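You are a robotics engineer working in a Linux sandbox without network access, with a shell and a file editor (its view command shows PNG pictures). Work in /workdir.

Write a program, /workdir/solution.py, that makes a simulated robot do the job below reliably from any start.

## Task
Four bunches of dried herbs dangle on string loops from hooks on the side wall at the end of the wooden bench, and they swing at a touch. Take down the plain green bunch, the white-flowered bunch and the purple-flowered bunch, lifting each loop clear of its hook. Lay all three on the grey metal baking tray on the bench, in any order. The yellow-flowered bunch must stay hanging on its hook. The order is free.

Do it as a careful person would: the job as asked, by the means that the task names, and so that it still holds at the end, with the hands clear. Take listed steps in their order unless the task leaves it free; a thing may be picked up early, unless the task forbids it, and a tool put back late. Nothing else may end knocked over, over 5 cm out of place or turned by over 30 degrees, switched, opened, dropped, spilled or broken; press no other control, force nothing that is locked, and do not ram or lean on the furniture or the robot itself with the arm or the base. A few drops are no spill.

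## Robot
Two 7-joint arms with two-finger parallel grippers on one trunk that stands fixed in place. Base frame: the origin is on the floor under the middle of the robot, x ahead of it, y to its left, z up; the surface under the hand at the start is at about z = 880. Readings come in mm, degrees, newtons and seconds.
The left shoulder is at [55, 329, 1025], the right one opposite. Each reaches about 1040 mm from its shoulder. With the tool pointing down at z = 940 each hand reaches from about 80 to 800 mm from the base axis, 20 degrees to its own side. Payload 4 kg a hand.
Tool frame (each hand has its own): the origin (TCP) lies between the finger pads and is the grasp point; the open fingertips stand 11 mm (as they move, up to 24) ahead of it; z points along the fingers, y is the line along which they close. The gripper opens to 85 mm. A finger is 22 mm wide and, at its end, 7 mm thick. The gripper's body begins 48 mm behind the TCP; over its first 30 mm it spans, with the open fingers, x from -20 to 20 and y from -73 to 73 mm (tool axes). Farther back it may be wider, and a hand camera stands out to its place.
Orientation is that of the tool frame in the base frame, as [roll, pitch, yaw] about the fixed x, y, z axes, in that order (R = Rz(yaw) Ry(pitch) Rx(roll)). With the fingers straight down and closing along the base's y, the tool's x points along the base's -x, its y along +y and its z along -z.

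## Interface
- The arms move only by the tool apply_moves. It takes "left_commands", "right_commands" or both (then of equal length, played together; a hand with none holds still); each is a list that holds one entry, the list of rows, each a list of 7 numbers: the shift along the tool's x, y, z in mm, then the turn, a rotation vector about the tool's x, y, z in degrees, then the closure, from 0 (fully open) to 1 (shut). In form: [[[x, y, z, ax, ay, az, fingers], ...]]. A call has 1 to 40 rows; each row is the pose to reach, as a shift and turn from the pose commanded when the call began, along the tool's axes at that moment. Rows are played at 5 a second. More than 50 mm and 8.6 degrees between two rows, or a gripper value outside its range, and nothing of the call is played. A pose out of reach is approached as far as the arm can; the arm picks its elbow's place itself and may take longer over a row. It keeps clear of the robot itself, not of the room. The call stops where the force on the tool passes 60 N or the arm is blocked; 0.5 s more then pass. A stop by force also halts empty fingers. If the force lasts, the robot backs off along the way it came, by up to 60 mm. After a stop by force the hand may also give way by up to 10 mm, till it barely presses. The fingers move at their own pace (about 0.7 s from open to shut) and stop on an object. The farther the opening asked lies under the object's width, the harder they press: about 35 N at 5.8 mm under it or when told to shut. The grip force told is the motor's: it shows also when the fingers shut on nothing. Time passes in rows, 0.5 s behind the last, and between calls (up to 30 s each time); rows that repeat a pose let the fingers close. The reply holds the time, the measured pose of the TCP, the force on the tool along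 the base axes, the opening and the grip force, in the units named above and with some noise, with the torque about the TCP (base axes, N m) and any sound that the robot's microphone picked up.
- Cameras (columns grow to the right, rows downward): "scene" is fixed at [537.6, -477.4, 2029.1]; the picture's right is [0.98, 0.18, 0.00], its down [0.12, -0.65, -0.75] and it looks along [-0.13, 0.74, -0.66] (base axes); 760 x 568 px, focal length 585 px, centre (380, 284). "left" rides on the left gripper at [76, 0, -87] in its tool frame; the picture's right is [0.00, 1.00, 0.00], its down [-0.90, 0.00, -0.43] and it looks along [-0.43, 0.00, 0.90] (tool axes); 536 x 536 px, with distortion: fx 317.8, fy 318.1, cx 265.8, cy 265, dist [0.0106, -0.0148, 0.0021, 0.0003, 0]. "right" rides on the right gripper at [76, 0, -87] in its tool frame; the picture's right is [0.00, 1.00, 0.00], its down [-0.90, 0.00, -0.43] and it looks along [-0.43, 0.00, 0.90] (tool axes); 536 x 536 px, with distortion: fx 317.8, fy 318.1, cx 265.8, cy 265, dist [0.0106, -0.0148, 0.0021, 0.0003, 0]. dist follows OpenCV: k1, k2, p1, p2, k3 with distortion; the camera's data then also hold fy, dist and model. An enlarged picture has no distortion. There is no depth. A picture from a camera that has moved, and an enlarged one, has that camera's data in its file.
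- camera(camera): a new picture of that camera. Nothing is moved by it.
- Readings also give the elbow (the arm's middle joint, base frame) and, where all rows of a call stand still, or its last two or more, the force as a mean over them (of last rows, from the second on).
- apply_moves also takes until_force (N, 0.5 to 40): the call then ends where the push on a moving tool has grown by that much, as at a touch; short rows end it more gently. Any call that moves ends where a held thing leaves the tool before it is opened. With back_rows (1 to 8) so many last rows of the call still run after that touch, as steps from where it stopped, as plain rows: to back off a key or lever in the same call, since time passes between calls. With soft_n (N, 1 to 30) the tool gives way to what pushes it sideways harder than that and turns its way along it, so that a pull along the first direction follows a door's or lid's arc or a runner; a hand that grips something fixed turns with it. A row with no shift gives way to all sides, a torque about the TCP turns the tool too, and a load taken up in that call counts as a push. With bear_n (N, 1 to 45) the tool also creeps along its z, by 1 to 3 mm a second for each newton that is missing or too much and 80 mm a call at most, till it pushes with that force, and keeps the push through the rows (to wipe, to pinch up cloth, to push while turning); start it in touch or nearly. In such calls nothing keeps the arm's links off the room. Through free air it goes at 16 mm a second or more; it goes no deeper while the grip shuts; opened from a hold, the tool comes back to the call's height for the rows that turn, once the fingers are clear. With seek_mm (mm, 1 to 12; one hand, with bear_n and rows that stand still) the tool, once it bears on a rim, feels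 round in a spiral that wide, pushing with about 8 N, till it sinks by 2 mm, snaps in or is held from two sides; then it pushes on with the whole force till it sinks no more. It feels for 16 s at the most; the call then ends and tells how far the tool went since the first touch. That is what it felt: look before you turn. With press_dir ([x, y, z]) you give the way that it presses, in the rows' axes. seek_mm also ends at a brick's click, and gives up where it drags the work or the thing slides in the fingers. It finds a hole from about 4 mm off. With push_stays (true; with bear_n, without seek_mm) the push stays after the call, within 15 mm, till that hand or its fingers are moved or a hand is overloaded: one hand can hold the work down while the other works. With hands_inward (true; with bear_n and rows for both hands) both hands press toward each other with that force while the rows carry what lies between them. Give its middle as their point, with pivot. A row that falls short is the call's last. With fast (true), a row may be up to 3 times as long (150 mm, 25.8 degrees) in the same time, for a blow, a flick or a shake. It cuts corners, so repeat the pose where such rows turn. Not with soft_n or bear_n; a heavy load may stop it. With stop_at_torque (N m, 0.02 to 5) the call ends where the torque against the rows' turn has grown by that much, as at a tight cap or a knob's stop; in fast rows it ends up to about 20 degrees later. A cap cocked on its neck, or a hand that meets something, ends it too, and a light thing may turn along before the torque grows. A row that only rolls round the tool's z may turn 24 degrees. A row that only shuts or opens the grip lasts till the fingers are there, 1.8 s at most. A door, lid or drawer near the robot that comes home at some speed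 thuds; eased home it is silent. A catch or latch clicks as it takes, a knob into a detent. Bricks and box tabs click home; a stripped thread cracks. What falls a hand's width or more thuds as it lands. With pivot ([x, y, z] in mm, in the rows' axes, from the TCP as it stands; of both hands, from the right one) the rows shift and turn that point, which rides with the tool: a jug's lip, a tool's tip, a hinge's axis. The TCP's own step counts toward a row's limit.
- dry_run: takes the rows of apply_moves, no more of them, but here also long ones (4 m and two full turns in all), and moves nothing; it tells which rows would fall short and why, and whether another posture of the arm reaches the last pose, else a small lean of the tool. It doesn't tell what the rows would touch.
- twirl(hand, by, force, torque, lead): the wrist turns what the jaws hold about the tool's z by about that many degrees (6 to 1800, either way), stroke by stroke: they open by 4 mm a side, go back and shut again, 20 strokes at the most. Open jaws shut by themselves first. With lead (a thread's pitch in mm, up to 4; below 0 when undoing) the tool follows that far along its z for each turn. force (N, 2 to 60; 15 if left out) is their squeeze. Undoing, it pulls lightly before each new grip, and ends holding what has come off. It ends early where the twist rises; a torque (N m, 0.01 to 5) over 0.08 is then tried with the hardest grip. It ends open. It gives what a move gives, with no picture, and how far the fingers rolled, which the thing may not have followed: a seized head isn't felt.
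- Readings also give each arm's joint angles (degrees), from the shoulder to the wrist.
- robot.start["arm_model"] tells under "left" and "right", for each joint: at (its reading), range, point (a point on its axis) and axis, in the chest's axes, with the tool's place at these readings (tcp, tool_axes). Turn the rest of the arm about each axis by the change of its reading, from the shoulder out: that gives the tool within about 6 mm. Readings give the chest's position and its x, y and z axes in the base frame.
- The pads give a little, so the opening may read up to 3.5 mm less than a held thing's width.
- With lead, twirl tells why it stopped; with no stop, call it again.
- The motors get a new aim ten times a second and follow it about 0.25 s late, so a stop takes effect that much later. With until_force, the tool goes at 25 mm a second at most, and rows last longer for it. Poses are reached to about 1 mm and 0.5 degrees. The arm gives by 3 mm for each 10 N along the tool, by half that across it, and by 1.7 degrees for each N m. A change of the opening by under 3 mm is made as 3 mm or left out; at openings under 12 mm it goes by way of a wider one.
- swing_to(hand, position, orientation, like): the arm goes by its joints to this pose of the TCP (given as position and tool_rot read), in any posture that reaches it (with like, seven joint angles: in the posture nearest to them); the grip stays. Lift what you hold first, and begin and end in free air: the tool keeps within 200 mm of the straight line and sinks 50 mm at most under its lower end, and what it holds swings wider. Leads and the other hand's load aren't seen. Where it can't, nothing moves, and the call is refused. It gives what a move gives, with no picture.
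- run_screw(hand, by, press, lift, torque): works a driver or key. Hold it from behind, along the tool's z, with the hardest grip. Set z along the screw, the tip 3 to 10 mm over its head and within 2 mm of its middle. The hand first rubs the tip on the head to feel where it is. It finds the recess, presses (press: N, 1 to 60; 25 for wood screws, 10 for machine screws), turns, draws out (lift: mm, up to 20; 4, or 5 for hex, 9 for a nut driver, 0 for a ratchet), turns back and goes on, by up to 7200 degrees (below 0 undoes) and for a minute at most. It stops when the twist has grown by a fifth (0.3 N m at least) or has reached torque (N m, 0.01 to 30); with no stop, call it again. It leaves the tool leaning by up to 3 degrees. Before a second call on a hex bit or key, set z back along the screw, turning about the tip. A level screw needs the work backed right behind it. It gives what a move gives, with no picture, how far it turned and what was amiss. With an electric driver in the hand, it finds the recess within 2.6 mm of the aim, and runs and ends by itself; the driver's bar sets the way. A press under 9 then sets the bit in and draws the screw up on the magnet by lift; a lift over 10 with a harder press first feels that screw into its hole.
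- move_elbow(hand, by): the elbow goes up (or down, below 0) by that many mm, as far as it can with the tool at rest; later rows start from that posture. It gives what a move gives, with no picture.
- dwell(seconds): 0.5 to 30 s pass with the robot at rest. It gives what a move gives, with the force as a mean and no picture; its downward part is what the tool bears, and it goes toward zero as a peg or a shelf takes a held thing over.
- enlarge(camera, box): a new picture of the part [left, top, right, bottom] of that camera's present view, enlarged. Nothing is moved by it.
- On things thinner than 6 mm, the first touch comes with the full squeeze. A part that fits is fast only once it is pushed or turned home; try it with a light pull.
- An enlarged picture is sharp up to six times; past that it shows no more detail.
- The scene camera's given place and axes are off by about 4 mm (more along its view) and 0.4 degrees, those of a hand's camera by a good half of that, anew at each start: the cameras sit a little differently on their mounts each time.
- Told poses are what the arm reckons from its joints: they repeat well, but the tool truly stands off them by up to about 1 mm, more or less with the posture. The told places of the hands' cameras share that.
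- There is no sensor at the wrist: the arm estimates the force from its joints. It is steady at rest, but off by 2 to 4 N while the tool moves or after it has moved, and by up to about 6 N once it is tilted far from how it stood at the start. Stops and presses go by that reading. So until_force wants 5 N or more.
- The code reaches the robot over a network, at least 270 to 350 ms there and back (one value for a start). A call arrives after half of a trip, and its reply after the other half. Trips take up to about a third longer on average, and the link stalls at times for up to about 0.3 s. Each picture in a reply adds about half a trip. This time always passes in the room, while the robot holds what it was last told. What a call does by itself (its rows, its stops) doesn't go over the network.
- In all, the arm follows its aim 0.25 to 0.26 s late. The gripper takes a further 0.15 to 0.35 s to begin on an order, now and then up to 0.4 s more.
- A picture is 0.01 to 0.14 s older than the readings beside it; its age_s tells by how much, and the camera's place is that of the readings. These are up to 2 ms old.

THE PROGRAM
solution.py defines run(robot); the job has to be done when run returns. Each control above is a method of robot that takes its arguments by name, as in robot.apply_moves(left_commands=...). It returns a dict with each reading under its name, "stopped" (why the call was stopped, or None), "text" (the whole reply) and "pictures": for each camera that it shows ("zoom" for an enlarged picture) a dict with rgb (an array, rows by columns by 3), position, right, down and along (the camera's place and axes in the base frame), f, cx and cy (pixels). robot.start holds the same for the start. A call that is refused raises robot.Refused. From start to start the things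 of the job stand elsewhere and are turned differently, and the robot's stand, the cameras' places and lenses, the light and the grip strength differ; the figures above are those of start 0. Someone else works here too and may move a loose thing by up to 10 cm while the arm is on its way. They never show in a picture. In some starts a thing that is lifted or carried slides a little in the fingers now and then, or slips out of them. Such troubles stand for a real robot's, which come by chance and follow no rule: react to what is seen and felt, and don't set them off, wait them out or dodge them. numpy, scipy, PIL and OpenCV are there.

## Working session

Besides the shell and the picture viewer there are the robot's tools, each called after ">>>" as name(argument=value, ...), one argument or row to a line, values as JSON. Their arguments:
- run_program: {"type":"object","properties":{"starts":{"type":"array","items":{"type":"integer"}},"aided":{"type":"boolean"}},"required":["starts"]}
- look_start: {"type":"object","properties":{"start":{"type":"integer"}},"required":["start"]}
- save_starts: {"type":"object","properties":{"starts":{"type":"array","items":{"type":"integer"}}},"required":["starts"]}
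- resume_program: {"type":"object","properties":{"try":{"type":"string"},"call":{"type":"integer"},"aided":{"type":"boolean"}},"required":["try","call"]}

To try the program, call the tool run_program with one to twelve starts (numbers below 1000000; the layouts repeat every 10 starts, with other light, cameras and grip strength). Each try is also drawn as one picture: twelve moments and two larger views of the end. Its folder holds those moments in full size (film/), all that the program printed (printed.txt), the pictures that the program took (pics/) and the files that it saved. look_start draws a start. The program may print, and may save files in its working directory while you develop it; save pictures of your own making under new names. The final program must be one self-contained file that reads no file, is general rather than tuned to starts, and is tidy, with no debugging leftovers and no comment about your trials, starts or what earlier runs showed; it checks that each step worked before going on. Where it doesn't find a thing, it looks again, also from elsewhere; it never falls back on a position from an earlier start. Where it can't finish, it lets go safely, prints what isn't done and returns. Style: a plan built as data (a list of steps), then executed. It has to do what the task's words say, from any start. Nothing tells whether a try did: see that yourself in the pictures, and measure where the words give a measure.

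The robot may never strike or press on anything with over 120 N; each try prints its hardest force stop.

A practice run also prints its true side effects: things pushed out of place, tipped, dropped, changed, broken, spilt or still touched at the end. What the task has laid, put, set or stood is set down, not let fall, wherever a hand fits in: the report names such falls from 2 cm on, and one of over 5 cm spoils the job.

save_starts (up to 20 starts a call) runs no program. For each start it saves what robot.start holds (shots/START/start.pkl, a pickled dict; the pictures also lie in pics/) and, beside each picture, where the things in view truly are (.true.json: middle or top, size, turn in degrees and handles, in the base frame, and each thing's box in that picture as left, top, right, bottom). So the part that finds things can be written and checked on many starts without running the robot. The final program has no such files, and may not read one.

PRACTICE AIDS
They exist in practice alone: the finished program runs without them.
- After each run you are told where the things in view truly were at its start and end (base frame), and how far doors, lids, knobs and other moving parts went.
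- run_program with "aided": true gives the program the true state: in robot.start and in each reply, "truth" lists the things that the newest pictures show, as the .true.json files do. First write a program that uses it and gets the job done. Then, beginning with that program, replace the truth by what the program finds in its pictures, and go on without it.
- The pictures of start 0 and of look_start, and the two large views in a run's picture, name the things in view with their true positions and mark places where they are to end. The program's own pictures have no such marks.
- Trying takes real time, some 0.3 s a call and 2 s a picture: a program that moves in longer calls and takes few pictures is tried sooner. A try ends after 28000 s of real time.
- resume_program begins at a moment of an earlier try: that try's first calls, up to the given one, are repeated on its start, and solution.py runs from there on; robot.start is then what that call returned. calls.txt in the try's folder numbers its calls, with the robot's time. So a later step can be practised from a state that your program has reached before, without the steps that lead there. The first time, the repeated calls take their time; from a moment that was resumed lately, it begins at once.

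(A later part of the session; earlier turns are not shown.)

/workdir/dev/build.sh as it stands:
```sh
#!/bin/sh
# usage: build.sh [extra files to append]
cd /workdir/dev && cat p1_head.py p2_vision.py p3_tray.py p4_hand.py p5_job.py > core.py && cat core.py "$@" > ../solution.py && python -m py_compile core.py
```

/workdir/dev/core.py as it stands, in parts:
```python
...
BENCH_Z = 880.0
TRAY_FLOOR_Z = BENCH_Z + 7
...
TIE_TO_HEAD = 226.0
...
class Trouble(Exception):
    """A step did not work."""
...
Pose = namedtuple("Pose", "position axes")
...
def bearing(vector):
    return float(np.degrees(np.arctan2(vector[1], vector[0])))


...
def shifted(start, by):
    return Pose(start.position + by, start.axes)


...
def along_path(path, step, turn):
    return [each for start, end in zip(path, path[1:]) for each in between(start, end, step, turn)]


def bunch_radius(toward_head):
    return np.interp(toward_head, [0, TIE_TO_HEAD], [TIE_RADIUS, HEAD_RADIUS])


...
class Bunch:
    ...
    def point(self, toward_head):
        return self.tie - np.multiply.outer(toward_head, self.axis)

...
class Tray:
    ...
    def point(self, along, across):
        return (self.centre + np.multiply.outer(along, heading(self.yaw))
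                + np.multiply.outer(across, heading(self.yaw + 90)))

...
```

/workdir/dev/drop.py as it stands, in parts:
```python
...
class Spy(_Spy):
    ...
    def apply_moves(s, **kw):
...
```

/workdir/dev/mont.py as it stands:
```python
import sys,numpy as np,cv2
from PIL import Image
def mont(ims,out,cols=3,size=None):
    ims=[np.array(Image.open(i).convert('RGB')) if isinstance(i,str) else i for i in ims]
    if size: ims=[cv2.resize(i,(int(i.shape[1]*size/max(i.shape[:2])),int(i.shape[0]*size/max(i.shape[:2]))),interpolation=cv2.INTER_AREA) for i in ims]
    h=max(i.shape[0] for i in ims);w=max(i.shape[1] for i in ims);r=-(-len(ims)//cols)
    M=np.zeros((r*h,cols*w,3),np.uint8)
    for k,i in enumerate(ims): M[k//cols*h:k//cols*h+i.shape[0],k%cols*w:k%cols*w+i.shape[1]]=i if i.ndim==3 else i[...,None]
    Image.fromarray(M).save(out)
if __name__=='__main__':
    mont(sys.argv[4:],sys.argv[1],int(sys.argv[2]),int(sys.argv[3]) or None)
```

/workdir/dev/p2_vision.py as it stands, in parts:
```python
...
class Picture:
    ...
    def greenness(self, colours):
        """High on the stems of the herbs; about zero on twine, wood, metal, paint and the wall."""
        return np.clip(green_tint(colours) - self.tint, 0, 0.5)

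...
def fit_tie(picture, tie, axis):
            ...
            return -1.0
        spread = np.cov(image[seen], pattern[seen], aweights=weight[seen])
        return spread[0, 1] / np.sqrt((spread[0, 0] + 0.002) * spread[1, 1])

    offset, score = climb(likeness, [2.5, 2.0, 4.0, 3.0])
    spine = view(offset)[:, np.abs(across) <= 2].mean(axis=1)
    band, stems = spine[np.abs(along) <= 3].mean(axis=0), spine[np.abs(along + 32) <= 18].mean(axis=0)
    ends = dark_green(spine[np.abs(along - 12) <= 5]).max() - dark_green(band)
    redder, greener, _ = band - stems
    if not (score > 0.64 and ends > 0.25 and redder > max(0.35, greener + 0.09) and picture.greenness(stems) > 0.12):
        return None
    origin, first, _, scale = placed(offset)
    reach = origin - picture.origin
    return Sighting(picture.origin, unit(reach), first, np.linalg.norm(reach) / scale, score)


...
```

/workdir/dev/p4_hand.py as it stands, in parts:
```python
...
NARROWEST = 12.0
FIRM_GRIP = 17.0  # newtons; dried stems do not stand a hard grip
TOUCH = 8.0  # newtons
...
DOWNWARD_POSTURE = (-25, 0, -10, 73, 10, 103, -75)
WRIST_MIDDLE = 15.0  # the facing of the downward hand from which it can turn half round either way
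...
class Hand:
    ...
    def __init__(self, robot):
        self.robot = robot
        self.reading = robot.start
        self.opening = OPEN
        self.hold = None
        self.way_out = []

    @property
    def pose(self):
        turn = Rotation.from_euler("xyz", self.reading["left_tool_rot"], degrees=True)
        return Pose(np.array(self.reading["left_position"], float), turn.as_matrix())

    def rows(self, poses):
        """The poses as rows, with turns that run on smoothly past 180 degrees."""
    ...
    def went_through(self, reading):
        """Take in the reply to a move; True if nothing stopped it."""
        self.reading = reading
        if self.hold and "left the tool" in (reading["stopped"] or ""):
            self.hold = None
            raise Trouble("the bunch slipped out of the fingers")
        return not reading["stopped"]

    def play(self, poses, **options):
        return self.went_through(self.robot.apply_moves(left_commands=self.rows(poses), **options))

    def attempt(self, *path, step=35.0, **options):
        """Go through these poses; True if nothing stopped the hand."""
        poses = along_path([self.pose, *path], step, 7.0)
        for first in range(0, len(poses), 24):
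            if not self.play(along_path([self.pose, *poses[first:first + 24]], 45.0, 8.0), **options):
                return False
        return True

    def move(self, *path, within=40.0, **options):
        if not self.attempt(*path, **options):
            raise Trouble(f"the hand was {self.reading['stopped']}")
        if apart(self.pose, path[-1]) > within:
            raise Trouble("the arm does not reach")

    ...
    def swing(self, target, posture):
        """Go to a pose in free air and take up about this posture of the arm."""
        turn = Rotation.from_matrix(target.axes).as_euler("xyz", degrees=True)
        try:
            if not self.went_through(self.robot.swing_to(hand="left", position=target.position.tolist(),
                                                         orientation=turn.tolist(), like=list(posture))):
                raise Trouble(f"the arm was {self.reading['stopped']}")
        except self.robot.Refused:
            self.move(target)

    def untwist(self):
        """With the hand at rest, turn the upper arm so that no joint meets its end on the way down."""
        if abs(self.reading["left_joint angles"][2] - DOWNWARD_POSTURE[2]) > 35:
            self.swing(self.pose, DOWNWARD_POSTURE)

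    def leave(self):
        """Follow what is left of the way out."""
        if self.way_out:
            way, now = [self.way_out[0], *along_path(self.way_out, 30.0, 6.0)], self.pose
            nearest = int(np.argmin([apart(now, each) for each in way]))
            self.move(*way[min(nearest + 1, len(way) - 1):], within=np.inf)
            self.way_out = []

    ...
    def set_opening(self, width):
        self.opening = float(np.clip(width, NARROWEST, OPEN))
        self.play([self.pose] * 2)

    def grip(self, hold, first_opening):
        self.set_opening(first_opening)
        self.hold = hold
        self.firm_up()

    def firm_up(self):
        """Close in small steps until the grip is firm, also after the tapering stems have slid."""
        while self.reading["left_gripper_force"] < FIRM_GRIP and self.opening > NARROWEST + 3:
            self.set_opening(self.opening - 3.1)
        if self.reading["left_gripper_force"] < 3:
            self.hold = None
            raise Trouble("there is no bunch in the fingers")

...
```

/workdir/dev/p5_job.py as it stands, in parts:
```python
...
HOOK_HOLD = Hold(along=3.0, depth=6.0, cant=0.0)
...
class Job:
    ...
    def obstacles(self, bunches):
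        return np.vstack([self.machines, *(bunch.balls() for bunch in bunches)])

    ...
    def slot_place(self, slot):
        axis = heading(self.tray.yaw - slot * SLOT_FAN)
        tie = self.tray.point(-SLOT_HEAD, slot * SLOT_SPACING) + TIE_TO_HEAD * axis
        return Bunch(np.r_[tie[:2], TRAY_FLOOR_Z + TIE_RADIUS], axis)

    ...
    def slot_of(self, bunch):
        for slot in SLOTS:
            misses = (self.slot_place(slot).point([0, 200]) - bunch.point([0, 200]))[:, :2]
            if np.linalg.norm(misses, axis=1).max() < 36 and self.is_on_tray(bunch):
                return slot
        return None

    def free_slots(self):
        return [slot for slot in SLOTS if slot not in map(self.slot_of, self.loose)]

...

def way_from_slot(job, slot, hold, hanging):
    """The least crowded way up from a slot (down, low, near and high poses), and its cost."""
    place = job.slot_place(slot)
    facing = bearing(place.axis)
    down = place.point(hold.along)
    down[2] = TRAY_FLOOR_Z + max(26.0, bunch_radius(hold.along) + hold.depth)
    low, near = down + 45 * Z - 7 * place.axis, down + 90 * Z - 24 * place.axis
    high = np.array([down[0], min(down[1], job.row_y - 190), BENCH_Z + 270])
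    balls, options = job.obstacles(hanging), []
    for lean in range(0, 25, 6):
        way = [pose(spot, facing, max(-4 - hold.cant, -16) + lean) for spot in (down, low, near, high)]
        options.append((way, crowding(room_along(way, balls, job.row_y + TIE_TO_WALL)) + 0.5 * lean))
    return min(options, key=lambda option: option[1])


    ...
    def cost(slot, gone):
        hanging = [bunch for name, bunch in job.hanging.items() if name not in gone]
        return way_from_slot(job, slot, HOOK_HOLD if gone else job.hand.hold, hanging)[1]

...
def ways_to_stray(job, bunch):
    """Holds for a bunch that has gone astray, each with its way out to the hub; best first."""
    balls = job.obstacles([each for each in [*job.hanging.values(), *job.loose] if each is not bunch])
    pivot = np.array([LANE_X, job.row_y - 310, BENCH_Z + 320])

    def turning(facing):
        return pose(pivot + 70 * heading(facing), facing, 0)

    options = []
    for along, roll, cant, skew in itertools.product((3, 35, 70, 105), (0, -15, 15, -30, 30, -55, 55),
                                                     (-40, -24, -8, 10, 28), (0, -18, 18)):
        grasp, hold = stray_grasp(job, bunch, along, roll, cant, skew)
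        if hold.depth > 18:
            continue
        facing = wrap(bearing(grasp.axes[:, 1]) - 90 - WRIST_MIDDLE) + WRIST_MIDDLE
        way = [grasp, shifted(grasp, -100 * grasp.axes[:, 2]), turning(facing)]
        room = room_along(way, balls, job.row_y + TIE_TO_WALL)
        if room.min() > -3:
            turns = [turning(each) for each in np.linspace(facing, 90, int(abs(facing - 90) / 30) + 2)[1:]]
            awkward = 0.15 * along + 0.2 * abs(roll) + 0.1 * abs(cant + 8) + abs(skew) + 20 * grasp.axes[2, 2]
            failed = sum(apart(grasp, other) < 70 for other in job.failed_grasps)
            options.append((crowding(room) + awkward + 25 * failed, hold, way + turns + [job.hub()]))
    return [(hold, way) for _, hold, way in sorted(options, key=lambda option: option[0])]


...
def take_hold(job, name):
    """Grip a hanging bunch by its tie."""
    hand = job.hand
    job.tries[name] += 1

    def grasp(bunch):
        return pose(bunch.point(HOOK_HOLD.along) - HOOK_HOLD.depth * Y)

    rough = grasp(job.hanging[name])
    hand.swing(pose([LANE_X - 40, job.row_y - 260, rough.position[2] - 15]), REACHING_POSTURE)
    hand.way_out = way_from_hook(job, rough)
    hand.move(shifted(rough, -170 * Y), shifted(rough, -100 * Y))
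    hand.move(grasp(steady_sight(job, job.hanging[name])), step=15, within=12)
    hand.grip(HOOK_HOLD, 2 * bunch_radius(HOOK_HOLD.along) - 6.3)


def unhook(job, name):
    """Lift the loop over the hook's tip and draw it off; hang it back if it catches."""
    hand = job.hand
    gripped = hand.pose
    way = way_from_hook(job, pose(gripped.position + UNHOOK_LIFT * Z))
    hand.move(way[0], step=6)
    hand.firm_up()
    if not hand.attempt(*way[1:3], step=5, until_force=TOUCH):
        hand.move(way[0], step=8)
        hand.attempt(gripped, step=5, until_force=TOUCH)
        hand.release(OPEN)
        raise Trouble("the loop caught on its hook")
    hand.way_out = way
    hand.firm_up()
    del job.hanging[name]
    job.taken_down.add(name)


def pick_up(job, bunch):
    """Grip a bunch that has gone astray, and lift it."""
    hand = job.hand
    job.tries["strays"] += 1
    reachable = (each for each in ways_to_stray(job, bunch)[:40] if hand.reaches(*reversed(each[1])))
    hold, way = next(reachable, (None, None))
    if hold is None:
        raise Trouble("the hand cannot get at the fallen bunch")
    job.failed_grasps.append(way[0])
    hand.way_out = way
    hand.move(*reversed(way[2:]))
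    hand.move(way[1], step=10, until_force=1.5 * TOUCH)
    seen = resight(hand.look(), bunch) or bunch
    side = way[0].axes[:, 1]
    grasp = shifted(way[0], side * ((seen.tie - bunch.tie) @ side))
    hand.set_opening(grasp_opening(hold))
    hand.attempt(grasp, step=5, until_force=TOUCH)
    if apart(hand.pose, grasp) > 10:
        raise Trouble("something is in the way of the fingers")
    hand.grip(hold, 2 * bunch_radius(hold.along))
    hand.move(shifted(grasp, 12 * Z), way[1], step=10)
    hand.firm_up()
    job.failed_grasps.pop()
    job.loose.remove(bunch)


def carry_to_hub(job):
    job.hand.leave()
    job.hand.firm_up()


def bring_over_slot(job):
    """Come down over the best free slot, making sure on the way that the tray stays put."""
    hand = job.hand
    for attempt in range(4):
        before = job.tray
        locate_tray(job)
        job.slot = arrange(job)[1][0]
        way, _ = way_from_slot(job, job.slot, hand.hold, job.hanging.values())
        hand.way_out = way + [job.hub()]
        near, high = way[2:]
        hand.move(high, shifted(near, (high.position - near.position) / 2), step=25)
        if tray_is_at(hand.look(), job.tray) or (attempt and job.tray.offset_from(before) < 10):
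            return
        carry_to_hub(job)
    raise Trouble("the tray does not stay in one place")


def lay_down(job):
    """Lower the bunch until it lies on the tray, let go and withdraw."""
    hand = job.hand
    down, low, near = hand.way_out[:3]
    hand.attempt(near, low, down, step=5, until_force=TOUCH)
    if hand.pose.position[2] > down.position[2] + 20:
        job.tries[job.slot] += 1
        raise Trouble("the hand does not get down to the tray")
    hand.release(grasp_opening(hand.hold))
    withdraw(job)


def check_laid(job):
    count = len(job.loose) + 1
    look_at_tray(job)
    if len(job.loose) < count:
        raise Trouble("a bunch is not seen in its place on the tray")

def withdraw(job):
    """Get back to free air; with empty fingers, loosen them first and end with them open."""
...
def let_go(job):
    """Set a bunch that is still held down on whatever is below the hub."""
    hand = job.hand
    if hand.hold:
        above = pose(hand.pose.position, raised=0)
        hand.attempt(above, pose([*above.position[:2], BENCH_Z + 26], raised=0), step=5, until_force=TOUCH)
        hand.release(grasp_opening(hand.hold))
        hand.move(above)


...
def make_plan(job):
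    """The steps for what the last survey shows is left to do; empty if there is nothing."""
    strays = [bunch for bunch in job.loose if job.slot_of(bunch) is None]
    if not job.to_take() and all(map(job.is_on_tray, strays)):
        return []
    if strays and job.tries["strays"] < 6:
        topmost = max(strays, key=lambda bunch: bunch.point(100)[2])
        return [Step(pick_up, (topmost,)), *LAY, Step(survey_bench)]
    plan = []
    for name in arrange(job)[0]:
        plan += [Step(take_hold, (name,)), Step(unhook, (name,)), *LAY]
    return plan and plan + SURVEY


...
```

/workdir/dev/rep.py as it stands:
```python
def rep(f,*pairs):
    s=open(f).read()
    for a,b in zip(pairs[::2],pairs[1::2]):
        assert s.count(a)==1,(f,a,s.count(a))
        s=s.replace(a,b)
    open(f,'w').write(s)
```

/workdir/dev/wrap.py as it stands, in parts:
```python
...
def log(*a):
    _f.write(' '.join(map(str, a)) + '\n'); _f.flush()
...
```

```bash
cd /workdir/dev && python - <<'EOF'
from rep import rep
rep('p2_vision.py','''    redder, greener, _ = band - stems
    if not (score > 0.64 and ends > 0.25 and redder > max(0.35, greener + 0.09) and picture.greenness(stems) > 0.12):''',
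'''    redder, greener, bluer = band - stems
    is_twine = redder > max(0.35, greener + 0.09, bluer)
    if not (score > 0.64 and ends > 0.25 and is_twine and picture.greenness(stems) > 0.12):''')
rep('p4_hand.py',
'''        self.hold = None
        self.way_out = []
''','''        self.hold = None
        self.last_stop = None
        self.way_out = []
''',
'''        """Take in the reply to a move; True if nothing stopped it."""
        self.reading = reading
        if self.hold and "left the tool" in (reading["stopped"] or ""):
            self.hold = None
            raise Trouble("the bunch slipped out of the fingers")
        return not reading["stopped"]

    def play(self, poses, **options):
        return self.went_through(self.robot.apply_moves(left_commands=self.rows(poses), **options))
''','''        """Take in the reply to a move; True if nothing stopped it. After a stop, check the grip."""
        self.reading, self.last_stop = reading, reading["stopped"]
        if self.last_stop and self.hold:
            self.firm_up()
        return not self.last_stop
''',
'''            if not self.play(along_path([self.pose, *poses[first:first + 24]], 45.0, 8.0), **options):
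''','''            rows = self.rows(along_path([self.pose, *poses[first:first + 24]], 45.0, 8.0))
            if not self.went_through(self.robot.apply_moves(left_commands=rows, **options)):
''',
'''f"the hand was {self.reading['stopped']}"''','''f"the hand was {self.last_stop}"''',
'''f"the arm was {self.reading['stopped']}"''','''f"the arm was {self.last_stop}"''',
'''        if abs(self.reading["left_joint angles"][2] - DOWNWARD_POSTURE[2]) > 35:
            self.swing(self.pose, DOWNWARD_POSTURE)
''','''        for _ in range(3):
            if abs(self.reading["left_joint angles"][2] - DOWNWARD_POSTURE[2]) > 35:
                self.swing(self.pose, DOWNWARD_POSTURE)
''',
'''        self.play([self.pose] * 2)
''','''        self.reading = self.robot.apply_moves(left_commands=self.rows([self.pose] * 2))
''')
rep('p5_job.py','bearing(grasp.axes[:, 1]) - 90 - WRIST_MIDDLE','bearing(grasp.axes[:, 1]) + 90 - WRIST_MIDDLE',
'''    hand.move(way[0], step=6)
    hand.firm_up()
    if not hand.attempt(*way[1:3], step=5, until_force=TOUCH):
        hand.move(way[0], step=8)
        hand.attempt(gripped, step=5, until_force=TOUCH)
''','''    lifted = hand.attempt(way[0], step=6)
    hand.firm_up()
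    if not (lifted and hand.attempt(*way[1:3], step=5, until_force=TOUCH)):
        hand.attempt(way[0], step=8)
        hand.attempt(gripped, step=5, until_force=TOUCH)
''')
EOF
sed -n '/^def unhook/,/^def pick_up/p' p5_job.py
```

```text
def unhook(job, name):
    """Lift the loop over the hook's tip and draw it off; hang it back if it catches."""
    hand = job.hand
    gripped = hand.pose
    way = way_from_hook(job, pose(gripped.position + UNHOOK_LIFT * Z))
    lifted = hand.attempt(way[0], step=6)
    hand.firm_up()
    if not (lifted and hand.attempt(*way[1:3], step=5, until_force=TOUCH)):
        hand.attempt(way[0], step=8)
        hand.attempt(gripped, step=5, until_force=TOUCH)
        hand.release(OPEN)
        raise Trouble("the loop caught on its hook")
    hand.way_out = way
    hand.firm_up()
    del job.hanging[name]
    job.taken_down.add(name)


def pick_up(job, bunch):
```

```bash
cd /workdir/dev && python t_det.py core stray && cat > catch.py <<'EOF'


# ======== practice harness: first lift too short, first tray belief off
_unhook = unhook
def unhook(job, name):
    global UNHOOK_LIFT
    UNHOOK_LIFT = {'white': 3.0, 'purple': 10.0, 'green': 15.0}[name] if job.tries[name] == 1 else 29.0
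    _unhook(job, name)
_locate_tray = locate_tray; _n = [0]
def locate_tray(job):
    p = _locate_tray(job)
    if job.hand.hold and len(job.taken_down) > _n[0]:
        _n[0] += 1
        job.tray = Tray(job.tray.centre + [[60, 0, 0], [0, -60, 0], [-25, 25, 0]][_n[0] - 1], job.tray.yaw); log('   FAKE TRAY')
    return p
EOF
./build.sh wrap.py catch.py
```

```text
core stray 122 false/true/missed [ 10 154   5] err side,along,ang,size [-0.1  2.9  0.8 -3.5] [1.4 2.4 2.  8.1] score [66.4 73.6 87.5] 227 s
```

>>> run_program(
  starts=[0],
  aided=true,
)

```text
start 0: the program ran to its end; ended at 366 s after 150 calls; force stops 0; side effects: none; picture: runs/011_start0/film.png
truly, at the start (base frame, mm): dried mint bunch middle [190.0, 780.0, 1295.0], turned 0.0 degrees; baking tray middle [453.0, 290.0, 889.0], turned -83.0 degrees; dried yarrow bunch middle [320.0, 780.0, 1295.0], turned 0.0 degrees; dried oregano bunch middle [450.0, 780.0, 1295.0], turned 0.0 degrees; dried tansy bunch middle [580.0, 780.0, 1295.0], turned 0.0 degrees; pitter plunger middle [400.0, -390.0, 1045.0], slid to -0.0 (shut 0.0, open 36.0); cherry pitter middle [407.0, -390.0, 942.0], turned -90.0 degrees; cherry middle [329.0, -284.0, 894.0], turned -6.0 degrees; cherry middle [342.0, -268.0, 894.0], turned 86.0 degrees; cherry middle [316.0, -269.0, 894.0], turned -103.0 degrees; cherry middle [328.0, -252.0, 894.0], turned 176.0 degrees; cherry saucer middle [330.0, -270.0, 888.0], turned -90.0 degrees; jar steriliser lid middle [618.0, -100.0, 1104.0], turned to -0.0 degrees (shut 0.0, open 92.0); washed jar middle [330.0, -50.0, 939.0], turned -90.0 degrees; jar steriliser switch middle [474.0, -72.0, 914.0], turned to -12.0 degrees (shut -12.0, open 12.0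); jar steriliser middle [621.0, -100.0, 985.0], turned -90.0 degrees
truly, at the end (base frame, mm): dried mint bunch middle [378.0, 289.0, 909.0], turned 0.0 degrees; baking tray middle [453.0, 290.0, 889.0], turned -83.0 degrees; dried yarrow bunch middle [454.0, 295.0, 909.0], turned 2.0 degrees; dried oregano bunch middle [525.0, 306.0, 909.0], turned 14.0 degrees; dried tansy bunch middle [580.0, 780.0, 1295.0], turned 0.0 degrees; pitter plunger middle [400.0, -390.0, 1045.0], slid to -0.0 (shut 0.0, open 36.0); cherry pitter middle [407.0, -390.0, 942.0], turned -90.0 degrees; cherry middle [329.0, -284.0, 894.0], turned -6.0 degrees; cherry middle [342.0, -268.0, 894.0], turned 86.0 degrees; cherry middle [316.0, -269.0, 894.0], turned -103.0 degrees; cherry middle [328.0, -252.0, 894.0], turned 176.0 degrees; cherry saucer middle [330.0, -270.0, 888.0], turned -90.0 degrees; capper ram middle [700.0, 230.0, 1154.0], slid to 0.0 (shut 0.0, open 35.0); jar steriliser lid middle [618.0, -100.0, 1104.0], turned to -0.0 degrees (shut 0.0, open 92.0); washed jar middle [330.0, -50.0, 939.0], turned -90.0 degrees; jar steriliser switch middle [474.0, -72.0, 914.0], turned to -12.0 degrees (shut -12.0, open 12.0)
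truly, parts that move: pitter plunger slides from 0 (shut) to 36 (open) mm: -0 at the start, -0 to -0 on the way, -0 at the end; jar steriliser lid turns from 0 (shut) to 92 (open) degrees: -0 at the start, -0 to -0 on the way, -0 at the end; jar steriliser switch turns from -12 (shut) to 12 (open) degrees: -12 at the start, -12 to -12 on the way, -12 at the end; capper ram slides from 0 (shut) to 35 (open) mm: 0 at the start, 0 to 0 on the way, 0 at the end; capper lever turns from 0 (shut) to 85 (open) degrees: -0 at the start, -0 to -0 on the way, -0 at the end; seamer lever turns from 0 (shut) to 85 (open) degrees: -0 at the start, -0 to -0 on the way, -0 at the end
unhook: the loop caught on its hook
unhook: the loop caught on its hook
Done: three bunches lie on the tray and the yellow one still hangs.
```

```bash
cd /workdir && awk '/^unhook/{p=1} /^(withdraw|carry)/{p=0} p' runs/011_start0/log.txt | sed 's/ q \[.*\] \[[-0-9, ]*\]//' | cut -c1-120; grep -E "FAKE|=> \[" runs/011_start0/log.txt | cut -c1-40
```

```text
unhook ('white',)
   apply 43.9 [319, 775, 1366] F [0, 1, -1] w 25.0 32.5 
   apply 47.0 [319, 732, 1370] F [0, 1, -1] w 26.9 35.0 stopped in row 11 (left hand): the force on the tool changed by 
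   apply 49.0 [319, 774, 1366] F [0, 1, 0] w 26.9 35.3 
   apply 50.0 [319, 775, 1366] F [-2, 2, 3] w 26.9 34.9 
   apply 52.5 [319, 775, 1366] F [0, 1, -1] w 85.0 0.1 
   FAILED
unhook ('white',)
   apply 95.8 [319, 797, 1392] F [0, 2, -1] w 25.4 31.2 
   apply 101.5 [355, 706, 1361] F [0, 2, -1] w 25.4 31.4 
   apply 104.7 [388, 672, 1330] F [0, 2, -1] w 25.4 31.8 
unhook ('purple',)
   apply 160.0 [450, 774, 1373] F [0, 2, -2] w 25.0 28.9 
   apply 163.1 [450, 728, 1378] F [0, 2, -1] w 26.9 34.4 stopped in row 11 (left hand): the force on the tool changed by
   apply 165.2 [450, 774, 1374] F [0, 1, -2] w 26.9 34.6 
   apply 166.4 [449, 775, 1368] F [0, 3, 4] w 26.9 33.8 
   apply 168.7 [449, 775, 1368] F [0, 1, 0] w 85.0 0.0 
   FAILED
unhook ('purple',)
   apply 215.8 [449, 794, 1394] F [0, 1, -2] w 24.6 21.7 
   apply 221.5 [421, 700, 1359] F [0, 1, -1] w 24.6 21.8 
   apply 224.1 [400, 670, 1333] F [1, 3, -1] w 24.6 21.3 
unhook ('green',)
   apply 291.9 [190, 773, 1379] F [0, 2, -1] w 25.0 25.5 
   apply 297.5 [225, 682, 1348] F [0, 4, -2] w 25.0 25.3 
   apply 300.7 [260, 647, 1320] F [1, 3, -1] w 25.0 25.1 
   => [452. 288.] 96 slot 0 [] cpu 3.6
   => [452. 288.] 96 slot 0 [] cpu 2.1
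   FAKE TRAY
   => [452. 288.] 97 slot 0 [] cpu 1.2
   => [452. 288.] 97 slot 0 [([443.0, 36
   => [452. 288.] 97 slot 0 [([444.0, 36
   FAKE TRAY
   => [453. 288.] 97 slot -1 [([444.0, 3
   => [452. 288.] 96 slot -1 [([505.0, 3
   FAKE TRAY
   => [452. 288.] 97 slot 1 [([505.0, 37
   => [452. 289.] 97 slot 1 [([383.0, 36
   => [452. 288.] 96 slot 1 [([383.0, 36
```

View /workdir/dev/a.png

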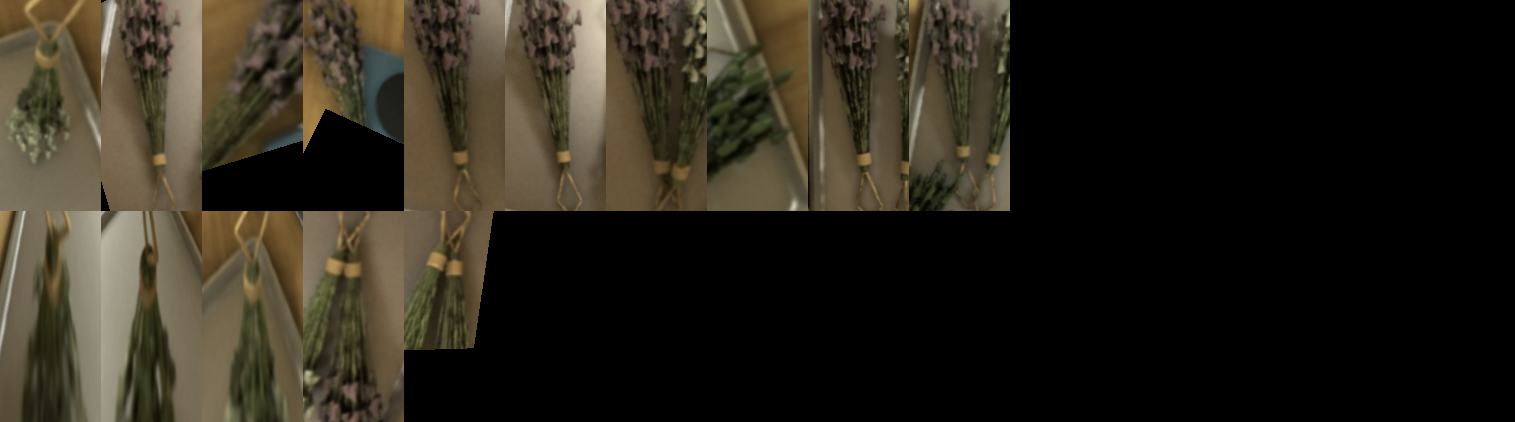

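```bash
cd /workdir && for d in runs/010_* runs/011*; do echo -n "$d "; awk '/^take_hold/{printf " | "} /^   apply/{for(i=1;i<=NF;i++) if($i=="w" && $(i+2)>1){f=int($(i+2)+0.5); if(f!=l) printf "%d ",f; l=f}}' $d/log.txt; echo; done; cd dev; python t_det.py core stray
```

```text
runs/010_start10  | 26 27 26  | 25 26 25  | 24 25 24 25 24 25 
runs/010_start11  | 20 21 20  | 19 20 19 20 19 20 19 20 18 19  | 20 19 20 19 18 
runs/010_start12  | 22 23 22 23  | 20 21 20 21 20  | 22 20 13 20 19 17 16 
runs/010_start13  | 17 26 27 26 27 26 27 26 27 26  | 17 27 26 27 26 27 26 25 26  | 17 26 27 26 
runs/010_start14  | 18 19 18  | 21 22 21 22 21 22  | 18 17 18 17 
runs/010_start15  | 24  | 25 24  | 25 24 25 24 
runs/010_start16  | 23 22 23 22  | 23 22 23 22  | 23 24 23 22 23 
runs/010_start17  | 20 19 20 18 16 12  | 19 16 11 9  | 22 23 22 21 20 
runs/010_start18  | 24 25 19 16 15  | 23 22 23 18 17  | 25 26 25 26 25 
runs/010_start19  | 15 21 17 22 20 19 21  | 13 21 22 21 22 13 21 22 21 19 18  | 13 21 22 21 22 21 
runs/011_start0  | 32 33 35  | 31 32 31 32 31 32  | 29 34 35 34  | 21 22 21 22 21 20 21 20 21 19  | 25 26 25 26 25 26 25 
core stray 122 false/true/missed [  1 154   5] err side,along,ang,size [-0.1  2.9  0.8 -3.5] [1.4 2.4 2.  8.1] score [66.4 73.6 87.5] 226 s
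```

```bash
cd /workdir && awk '/^carry/{p=1} /^(take_hold|survey)/{p=0} p' runs/010_start17/log.txt | sed 's/ q \[.*\] \[[-0-9, ]*\]//' | grep -v "=>" | cut -c1-120 | head -44
```

```text
carry_to_hub ()
   apply 52.8 [340, 447, 1230] F [1, 2, -1] w 23.2 19.3 
bring_over_slot ()
   apply 53.9 [341, 447, 1229] F [1, 0, 0] w 23.2 19.6 
   pic 5 yarrow:[341, 445, 1227]/88/49 [328.0, 467.0] -84.0
   apply 57.3 [319, 508, 1076] F [2, -1, 0] w 22.4 18.2 
   pic 6 yarrow:[319, 502, 1078]/96/41 [328.0, 467.0] -84.0
lay_down ()
   apply 63.5 [319, 538, 963] F [1, -1, 0] w 22.0 16.0 
   apply 67.1 [318, 548, 913] F [1, 0, 0] w 22.0 12.0 
   apply 68.8 [318, 548, 913] F [1, 0, 0] w 48.9 0.0 
   apply 72.4 [341, 446, 1230] F [1, 0, -1] w 48.9 0.0 
   apply 74.3 [340, 446, 1230] F [0, 0, -1] w 84.8 0.1 
check_laid ()
   apply 75.5 [340, 446, 1230] F [0, 0, 0] w 84.8 0.0 
   pic 7 yarrow:[321, 543, 900]/101/98 [328.0, 467.0] -84.0
carry_to_hub ()
   apply 104.2 [340, 446, 1231] F [2, 0, -1] w 23.2 18.7 
bring_over_slot ()
   apply 105.3 [340, 448, 1230] F [1, 1, 1] w 23.2 18.9 
   pic 9 yarrow:[321, 543, 900]/101/98 oregano:[340, 444, 1227]/88/45 [328.0, 467.0] -84.0
   swing 111.1 [340, 448, 1230] F [2, 0, -2] w 23.2 18.8 
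   apply 113.5 [378, 511, 1076] F [1, -2, 0] w 22.4 16.1 
   pic 10 yarrow:[321, 542, 900]/93/98 oregano:[379, 504, 1077]/103/41 [328.0, 467.0] -84.0
lay_down ()
   apply 119.7 [376, 542, 967] F [1, 0, 0] w 21.1 11.0 
   apply 123.0 [375, 553, 913] F [0, 0, 0] w 20.4 9.3 
   apply 125.2 [375, 553, 913] F [0, 0, 0] w 48.4 0.0 
   apply 128.9 [339, 447, 1231] F [0, 0, -1] w 48.4 0.1 
   apply 130.8 [339, 448, 1231] F [1, 1, 0] w 85.3 0.1 
check_laid ()
   apply 131.8 [340, 446, 1230] F [2, 0, 0] w 85.3 0.1 
   pic 11 yarrow:[321, 542, 900]/93/98 oregano:[375, 550, 900]/107/98 [328.0, 467.0] -84.0
carry_to_hub ()
   apply 162.5 [340, 447, 1231] F [2, 0, 0] w 23.7 22.5 
bring_over_slot ()
   apply 163.6 [340, 447, 1230] F [3, 1, 0] w 23.7 21.8 
   pic 13 mint:[340, 446, 1230]/88/66 yarrow:[321, 542, 900]/93/98 oregano:[375, 550, 900]/107/98 [328.0, 467.0] -84.0
   apply 167.1 [261, 502, 1076] F [0, 0, 0] w 23.2 22.3 
   pic 14 mint:[261, 499, 1081]/88/50 yarrow:[321, 542, 900]/93/98 oregano:[375, 550, 900]/107/98 [328.0, 467.0] -84.0
lay_down ()
   apply 173.3 [261, 532, 962] F [2, 0, 1] w 23.2 21.2 
   apply 176.4 [262, 539, 913] F [0, 0, 0] w 23.2 19.9 
   apply 178.2 [262, 539, 913] F [0, 0, 0] w 49.6 0.1 
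```

```bash
cd /workdir/dev && python - <<'EOF'
from rep import rep
rep('p4_hand.py','FIRM_GRIP = 17.0','FIRM_GRIP = 19.0',
'''"""Take in the reply to a move; True if nothing stopped it. After a stop, check the grip."""''','''"""Take in the reply to a move and keep the grip firm; True if nothing stopped the move."""''',
'if self.last_stop and self.hold:','if self.hold:',
'''    def grip(self, hold, first_opening):
        self.set_opening(first_opening)
''','''    def grip(self, hold):
        self.set_opening(2 * bunch_radius(hold.along) - 3.2)
''',
'''    def move(self, *path, within=40.0, **options):
''','''    def feel(self, *path):
        """Go slowly through these poses; True if the hand and its load touch nothing."""
        return self.attempt(*path, step=5.0, until_force=TOUCH)

    def move(self, *path, within=40.0, **options):
''')
rep('p5_job.py',
'hand.grip(HOOK_HOLD, 2 * bunch_radius(HOOK_HOLD.along) - 6.3)','hand.grip(HOOK_HOLD)',
'''    lifted = hand.attempt(way[0], step=6)
    hand.firm_up()
    if not (lifted and hand.attempt(*way[1:3], step=5, until_force=TOUCH)):
        hand.attempt(way[0], step=8)
        hand.attempt(gripped, step=5, until_force=TOUCH)
''','''    if not (hand.attempt(way[0], step=6) and hand.feel(*way[1:3])):
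        hand.attempt(way[0], step=8)
        hand.feel(gripped)
''',
'''    hand.way_out = way
    hand.firm_up()
''','''    hand.way_out = way
''',
'hand.attempt(grasp, step=5, until_force=TOUCH)','hand.feel(grasp)',
'hand.grip(hold, 2 * bunch_radius(hold.along))','hand.grip(hold)',
'''way[1], step=10)
    hand.firm_up()
''','''way[1], step=10)
''',
'''    job.hand.leave()
    job.hand.firm_up()
''','''    job.hand.leave()
''',
'''def way_from_slot(job, slot, hold, hanging):
    """The least crowded way up from a slot (down, low, near and high poses), and its cost."""
    place = job.slot_place(slot)
    facing = bearing(place.axis)
    down = place.point(hold.along)
    down[2] = TRAY_FLOOR_Z + max(26.0, bunch_radius(hold.along) + hold.depth)
    low, near = down + 45 * Z - 7 * place.axis, down + 90 * Z - 24 * place.axis
    high = np.array([down[0], min(down[1], job.row_y - 190), BENCH_Z + 270])
    balls, options = job.obstacles(hanging), []
    for lean in range(0, 25, 6):
        way = [pose(spot, facing, max(-4 - hold.cant, -16) + lean) for spot in (down, low, near, high)]
''','''def tipped_up(down, height):
    """The pose at this height over `down` with which the bunch's head stays put on the tray."""
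    back = TIE_TO_HEAD - np.sqrt(max(TIE_TO_HEAD ** 2 - (height + 15) ** 2, 0))
    return shifted(down, height * Z - back * np.cross(Z, down.axes[:, 1]))


def way_from_slot(job, slot, hold, hanging):
    """The least crowded way up from a slot (down, low, near and high poses), and its cost."""
    place = job.slot_place(slot)
    x, y, _ = place.point(hold.along)
    z = TRAY_FLOOR_Z + max(26.0, bunch_radius(hold.along) + hold.depth)
    high = np.array([x, min(y, job.row_y - 190), BENCH_Z + 270])
    balls, options = job.obstacles([*hanging, *job.strays()]), []
    for lean in range(0, 25, 6):
        down = pose([x, y, z], bearing(place.axis), max(-4 - hold.cant, -16) + lean)
        way = [down, tipped_up(down, 45), tipped_up(down, 90), Pose(high, down.axes)]
''',
'''    def free_slots(self):
''','''    def strays(self):
        return [bunch for bunch in self.loose if self.slot_of(bunch) is None]

    def free_slots(self):
''',
'''    strays = [bunch for bunch in job.loose if job.slot_of(bunch) is None]
''','''    strays = job.strays()
''',
'''        hand.move(high, shifted(near, (high.position - near.position) / 2), step=25)
''','''        hand.move(high, step=25)
        hand.feel(shifted(near, (high.position - near.position) / 2))
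''',
'''    """Lower the bunch until it lies on the tray, let go and withdraw."""
    hand = job.hand
    down, low, near = hand.way_out[:3]
    hand.attempt(near, low, down, step=5, until_force=TOUCH)
    if hand.pose.position[2] > down.position[2] + 20:
''','''    """Lower the bunch until it lies on the tray, let go and withdraw.

    A bunch that has drooped so far that it stands on its head is tipped over from the slot's end.
    """
    hand = job.hand
    down, low, near = hand.way_out[:3]

    def height():
        return hand.pose.position[2] - down.position[2]

    if (hand.last_stop or not hand.feel(near, low, down)) and height() > 100:
        arc = [tipped_up(down, each) for each in np.linspace(height(), 0, 10)]
        hand.move(shifted(hand.pose, 25 * Z), shifted(arc[0], 25 * Z), step=10)
        hand.feel(*arc)
    if height() > 20:
''',
'hand.attempt(above, pose([*above.position[:2], BENCH_Z + 26], raised=0), step=5, until_force=TOUCH)','hand.feel(above, pose([*above.position[:2], BENCH_Z + 26], raised=0))')
EOF
cat > weak.py <<'EOF'


# ======== practice harness: weak grip
FIRM_GRIP = 7.0
EOF
./build.sh wrap.py weak.py
```

```text
(no output)
```

>>> run_program(
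  starts=[17,4],
  aided=true,
)

```text
start 17: the program ran to its end; ended at 237 s after 89 calls; force stops 0; side effects: none; picture: runs/012_start17/film.png
truly, at the start (base frame, mm): dried mint bunch middle [140.0, 680.0, 1295.0], turned 0.0 degrees; baking tray middle [328.0, 467.0, 889.0], turned -84.0 degrees; dried yarrow bunch middle [270.0, 680.0, 1295.0], turned 0.0 degrees; dried oregano bunch middle [400.0, 680.0, 1295.0], turned 0.0 degrees; dried tansy bunch middle [530.0, 680.0, 1295.0], turned 0.0 degrees; pitter plunger middle [350.0, -490.0, 1045.0], slid to -0.0 (shut 0.0, open 36.0); jar steriliser lid middle [568.0, -200.0, 1104.0], turned to -0.0 degrees (shut 0.0, open 92.0); cherry middle [292.0, -368.0, 894.0], turned 86.0 degrees; cherry pitter middle [357.0, -490.0, 942.0], turned -90.0 degrees; cherry middle [278.0, -352.0, 894.0], turned 176.0 degrees; cherry middle [279.0, -384.0, 894.0], turned -6.0 degrees; cherry middle [266.0, -369.0, 894.0], turned -103.0 degrees; cherry saucer middle [280.0, -370.0, 888.0], turned -90.0 degrees; jar steriliser switch middle [424.0, -172.0, 914.0], turned to -12.0 degrees (shut -12.0, open 12.0); washed jar middle [280.0, -150.0, 939.0], turned -90.0 degrees; jar steriliser middle [571.0, -200.0, 985.0], turned -90.0 degrees
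truly, at the end (base frame, mm): dried mint bunch middle [261.0, 466.0, 910.0], turned -1.0 degrees; baking tray middle [328.0, 467.0, 889.0], turned -84.0 degrees; dried yarrow bunch middle [329.0, 471.0, 909.0], turned 4.0 degrees; dried oregano bunch middle [398.0, 483.0, 909.0], turned 15.0 degrees; dried tansy bunch middle [530.0, 680.0, 1295.0], turned 0.0 degrees; pitter plunger middle [350.0, -490.0, 1045.0], slid to -0.0 (shut 0.0, open 36.0); jar steriliser lid middle [568.0, -200.0, 1104.0], turned to -0.0 degrees (shut 0.0, open 92.0); cherry middle [292.0, -368.0, 894.0], turned 86.0 degrees; cherry pitter middle [357.0, -490.0, 942.0], turned -90.0 degrees; cherry middle [278.0, -352.0, 894.0], turned 176.0 degrees; cherry middle [279.0, -384.0, 894.0], turned -6.0 degrees; cherry middle [266.0, -369.0, 894.0], turned -103.0 degrees; cherry saucer middle [280.0, -370.0, 888.0], turned -90.0 degrees; jar steriliser switch middle [424.0, -172.0, 914.0], turned to -12.0 degrees (shut -12.0, open 12.0); washed jar middle [280.0, -150.0, 939.0], turned -90.0 degrees; jar steriliser middle [571.0, -200.0, 985.0], turned -90.0 degrees
truly, parts that move: pitter plunger slides from 0 (shut) to 36 (open) mm: -0 at the start, -0 to -0 on the way, -0 at the end; jar steriliser lid turns from 0 (shut) to 92 (open) degrees: -0 at the start, -0 to -0 on the way, -0 at the end; jar steriliser switch turns from -12 (shut) to 12 (open) degrees: -12 at the start, -12 to -12 on the way, -12 at the end; seamer lever turns from 0 (shut) to 85 (open) degrees: -0 at the start, -0 to -0 on the way, -0 at the end; seamer ram slides from 0 (shut) to 40 (open) mm: 0 at the start, 0 to 0 on the way, 0 at the end
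Done: three bunches lie on the tray and the yellow one still hangs.

start 4: the program ran to its end; ended at 550 s after 202 calls; force stops 0; side effects: none; picture: runs/012_start4/film.png
truly, at the start (base frame, mm): dried mint bunch middle [140.0, 680.0, 1295.0], turned 0.0 degrees; baking tray middle [296.0, 510.0, 889.0], turned 88.0 degrees; dried yarrow bunch middle [270.0, 680.0, 1295.0], turned 0.0 degrees; dried oregano bunch middle [400.0, 680.0, 1295.0], turned 0.0 degrees; dried tansy bunch middle [530.0, 680.0, 1295.0], turned 0.0 degrees; pitter plunger middle [350.0, -490.0, 1045.0], slid to -0.0 (shut 0.0, open 36.0); jar steriliser lid middle [568.0, -200.0, 1104.0], turned to -0.0 degrees (shut 0.0, open 92.0); cherry middle [292.0, -368.0, 894.0], turned 86.0 degrees; cherry pitter middle [357.0, -490.0, 942.0], turned -90.0 degrees; cherry middle [278.0, -352.0, 894.0], turned 176.0 degrees; cherry middle [279.0, -384.0, 894.0], turned -6.0 degrees; cherry middle [266.0, -369.0, 894.0], turned -103.0 degrees; cherry saucer middle [280.0, -370.0, 888.0], turned -90.0 degrees; jar steriliser switch middle [424.0, -172.0, 914.0], turned to -12.0 degrees (shut -12.0, open 12.0); washed jar middle [280.0, -150.0, 939.0], turned -90.0 degrees; jar steriliser middle [571.0, -200.0, 985.0], turned -90.0 degrees
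truly, at the end (base frame, mm): dried mint bunch middle [369.0, 510.0, 909.0], turned 6.0 degrees; baking tray middle [296.0, 509.0, 889.0], turned 88.0 degrees; dried yarrow bunch middle [299.0, 515.0, 913.0], turned -17.0 degrees; dried oregano bunch middle [228.0, 526.0, 914.0], turned -10.0 degrees; dried tansy bunch middle [530.0, 680.0, 1295.0], turned 0.0 degrees; pitter plunger middle [350.0, -490.0, 1045.0], slid to -0.0 (shut 0.0, open 36.0); jar steriliser lid middle [568.0, -200.0, 1104.0], turned to -0.0 degrees (shut 0.0, open 92.0); cherry middle [292.0, -368.0, 894.0], turned 86.0 degrees; cherry pitter middle [357.0, -490.0, 942.0], turned -90.0 degrees; cherry middle [278.0, -352.0, 894.0], turned 176.0 degrees; cherry middle [279.0, -384.0, 894.0], turned -6.0 degrees; cherry middle [266.0, -369.0, 894.0], turned -103.0 degrees; cherry saucer middle [280.0, -370.0, 888.0], turned -90.0 degrees; jar steriliser switch middle [424.0, -172.0, 914.0], turned to -12.0 degrees (shut -12.0, open 12.0); seamer lever middle [620.0, 546.0, 1218.0], turned to -0.0 degrees (shut 0.0, open 85.0); washed jar middle [280.0, -150.0, 939.0], turned -90.0 degrees
truly, parts that move: pitter plunger slides from 0 (shut) to 36 (open) mm: -0 at the start, -0 to -0 on the way, -0 at the end; jar steriliser lid turns from 0 (shut) to 92 (open) degrees: -0 at the start, -0 to -0 on the way, -0 at the end; jar steriliser switch turns from -12 (shut) to 12 (open) degrees: -12 at the start, -12 to -12 on the way, -12 at the end; seamer lever turns from 0 (shut) to 85 (open) degrees: -0 at the start, -0 to -0 on the way, -0 at the end; seamer ram slides from 0 (shut) to 40 (open) mm: 0 at the start, 0 to 0 on the way, 0 at the end; capper ram slides from 0 (shut) to 35 (open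) mm: 0 at the start, 0 to 0 on the way, 0 at the end
lay_down: there is no bunch in the fingers
bring_over_slot: there is no bunch in the fingers
lay_down: the hand does not get down to the tray
Done: three bunches lie on the tray and the yellow one still hangs.
```

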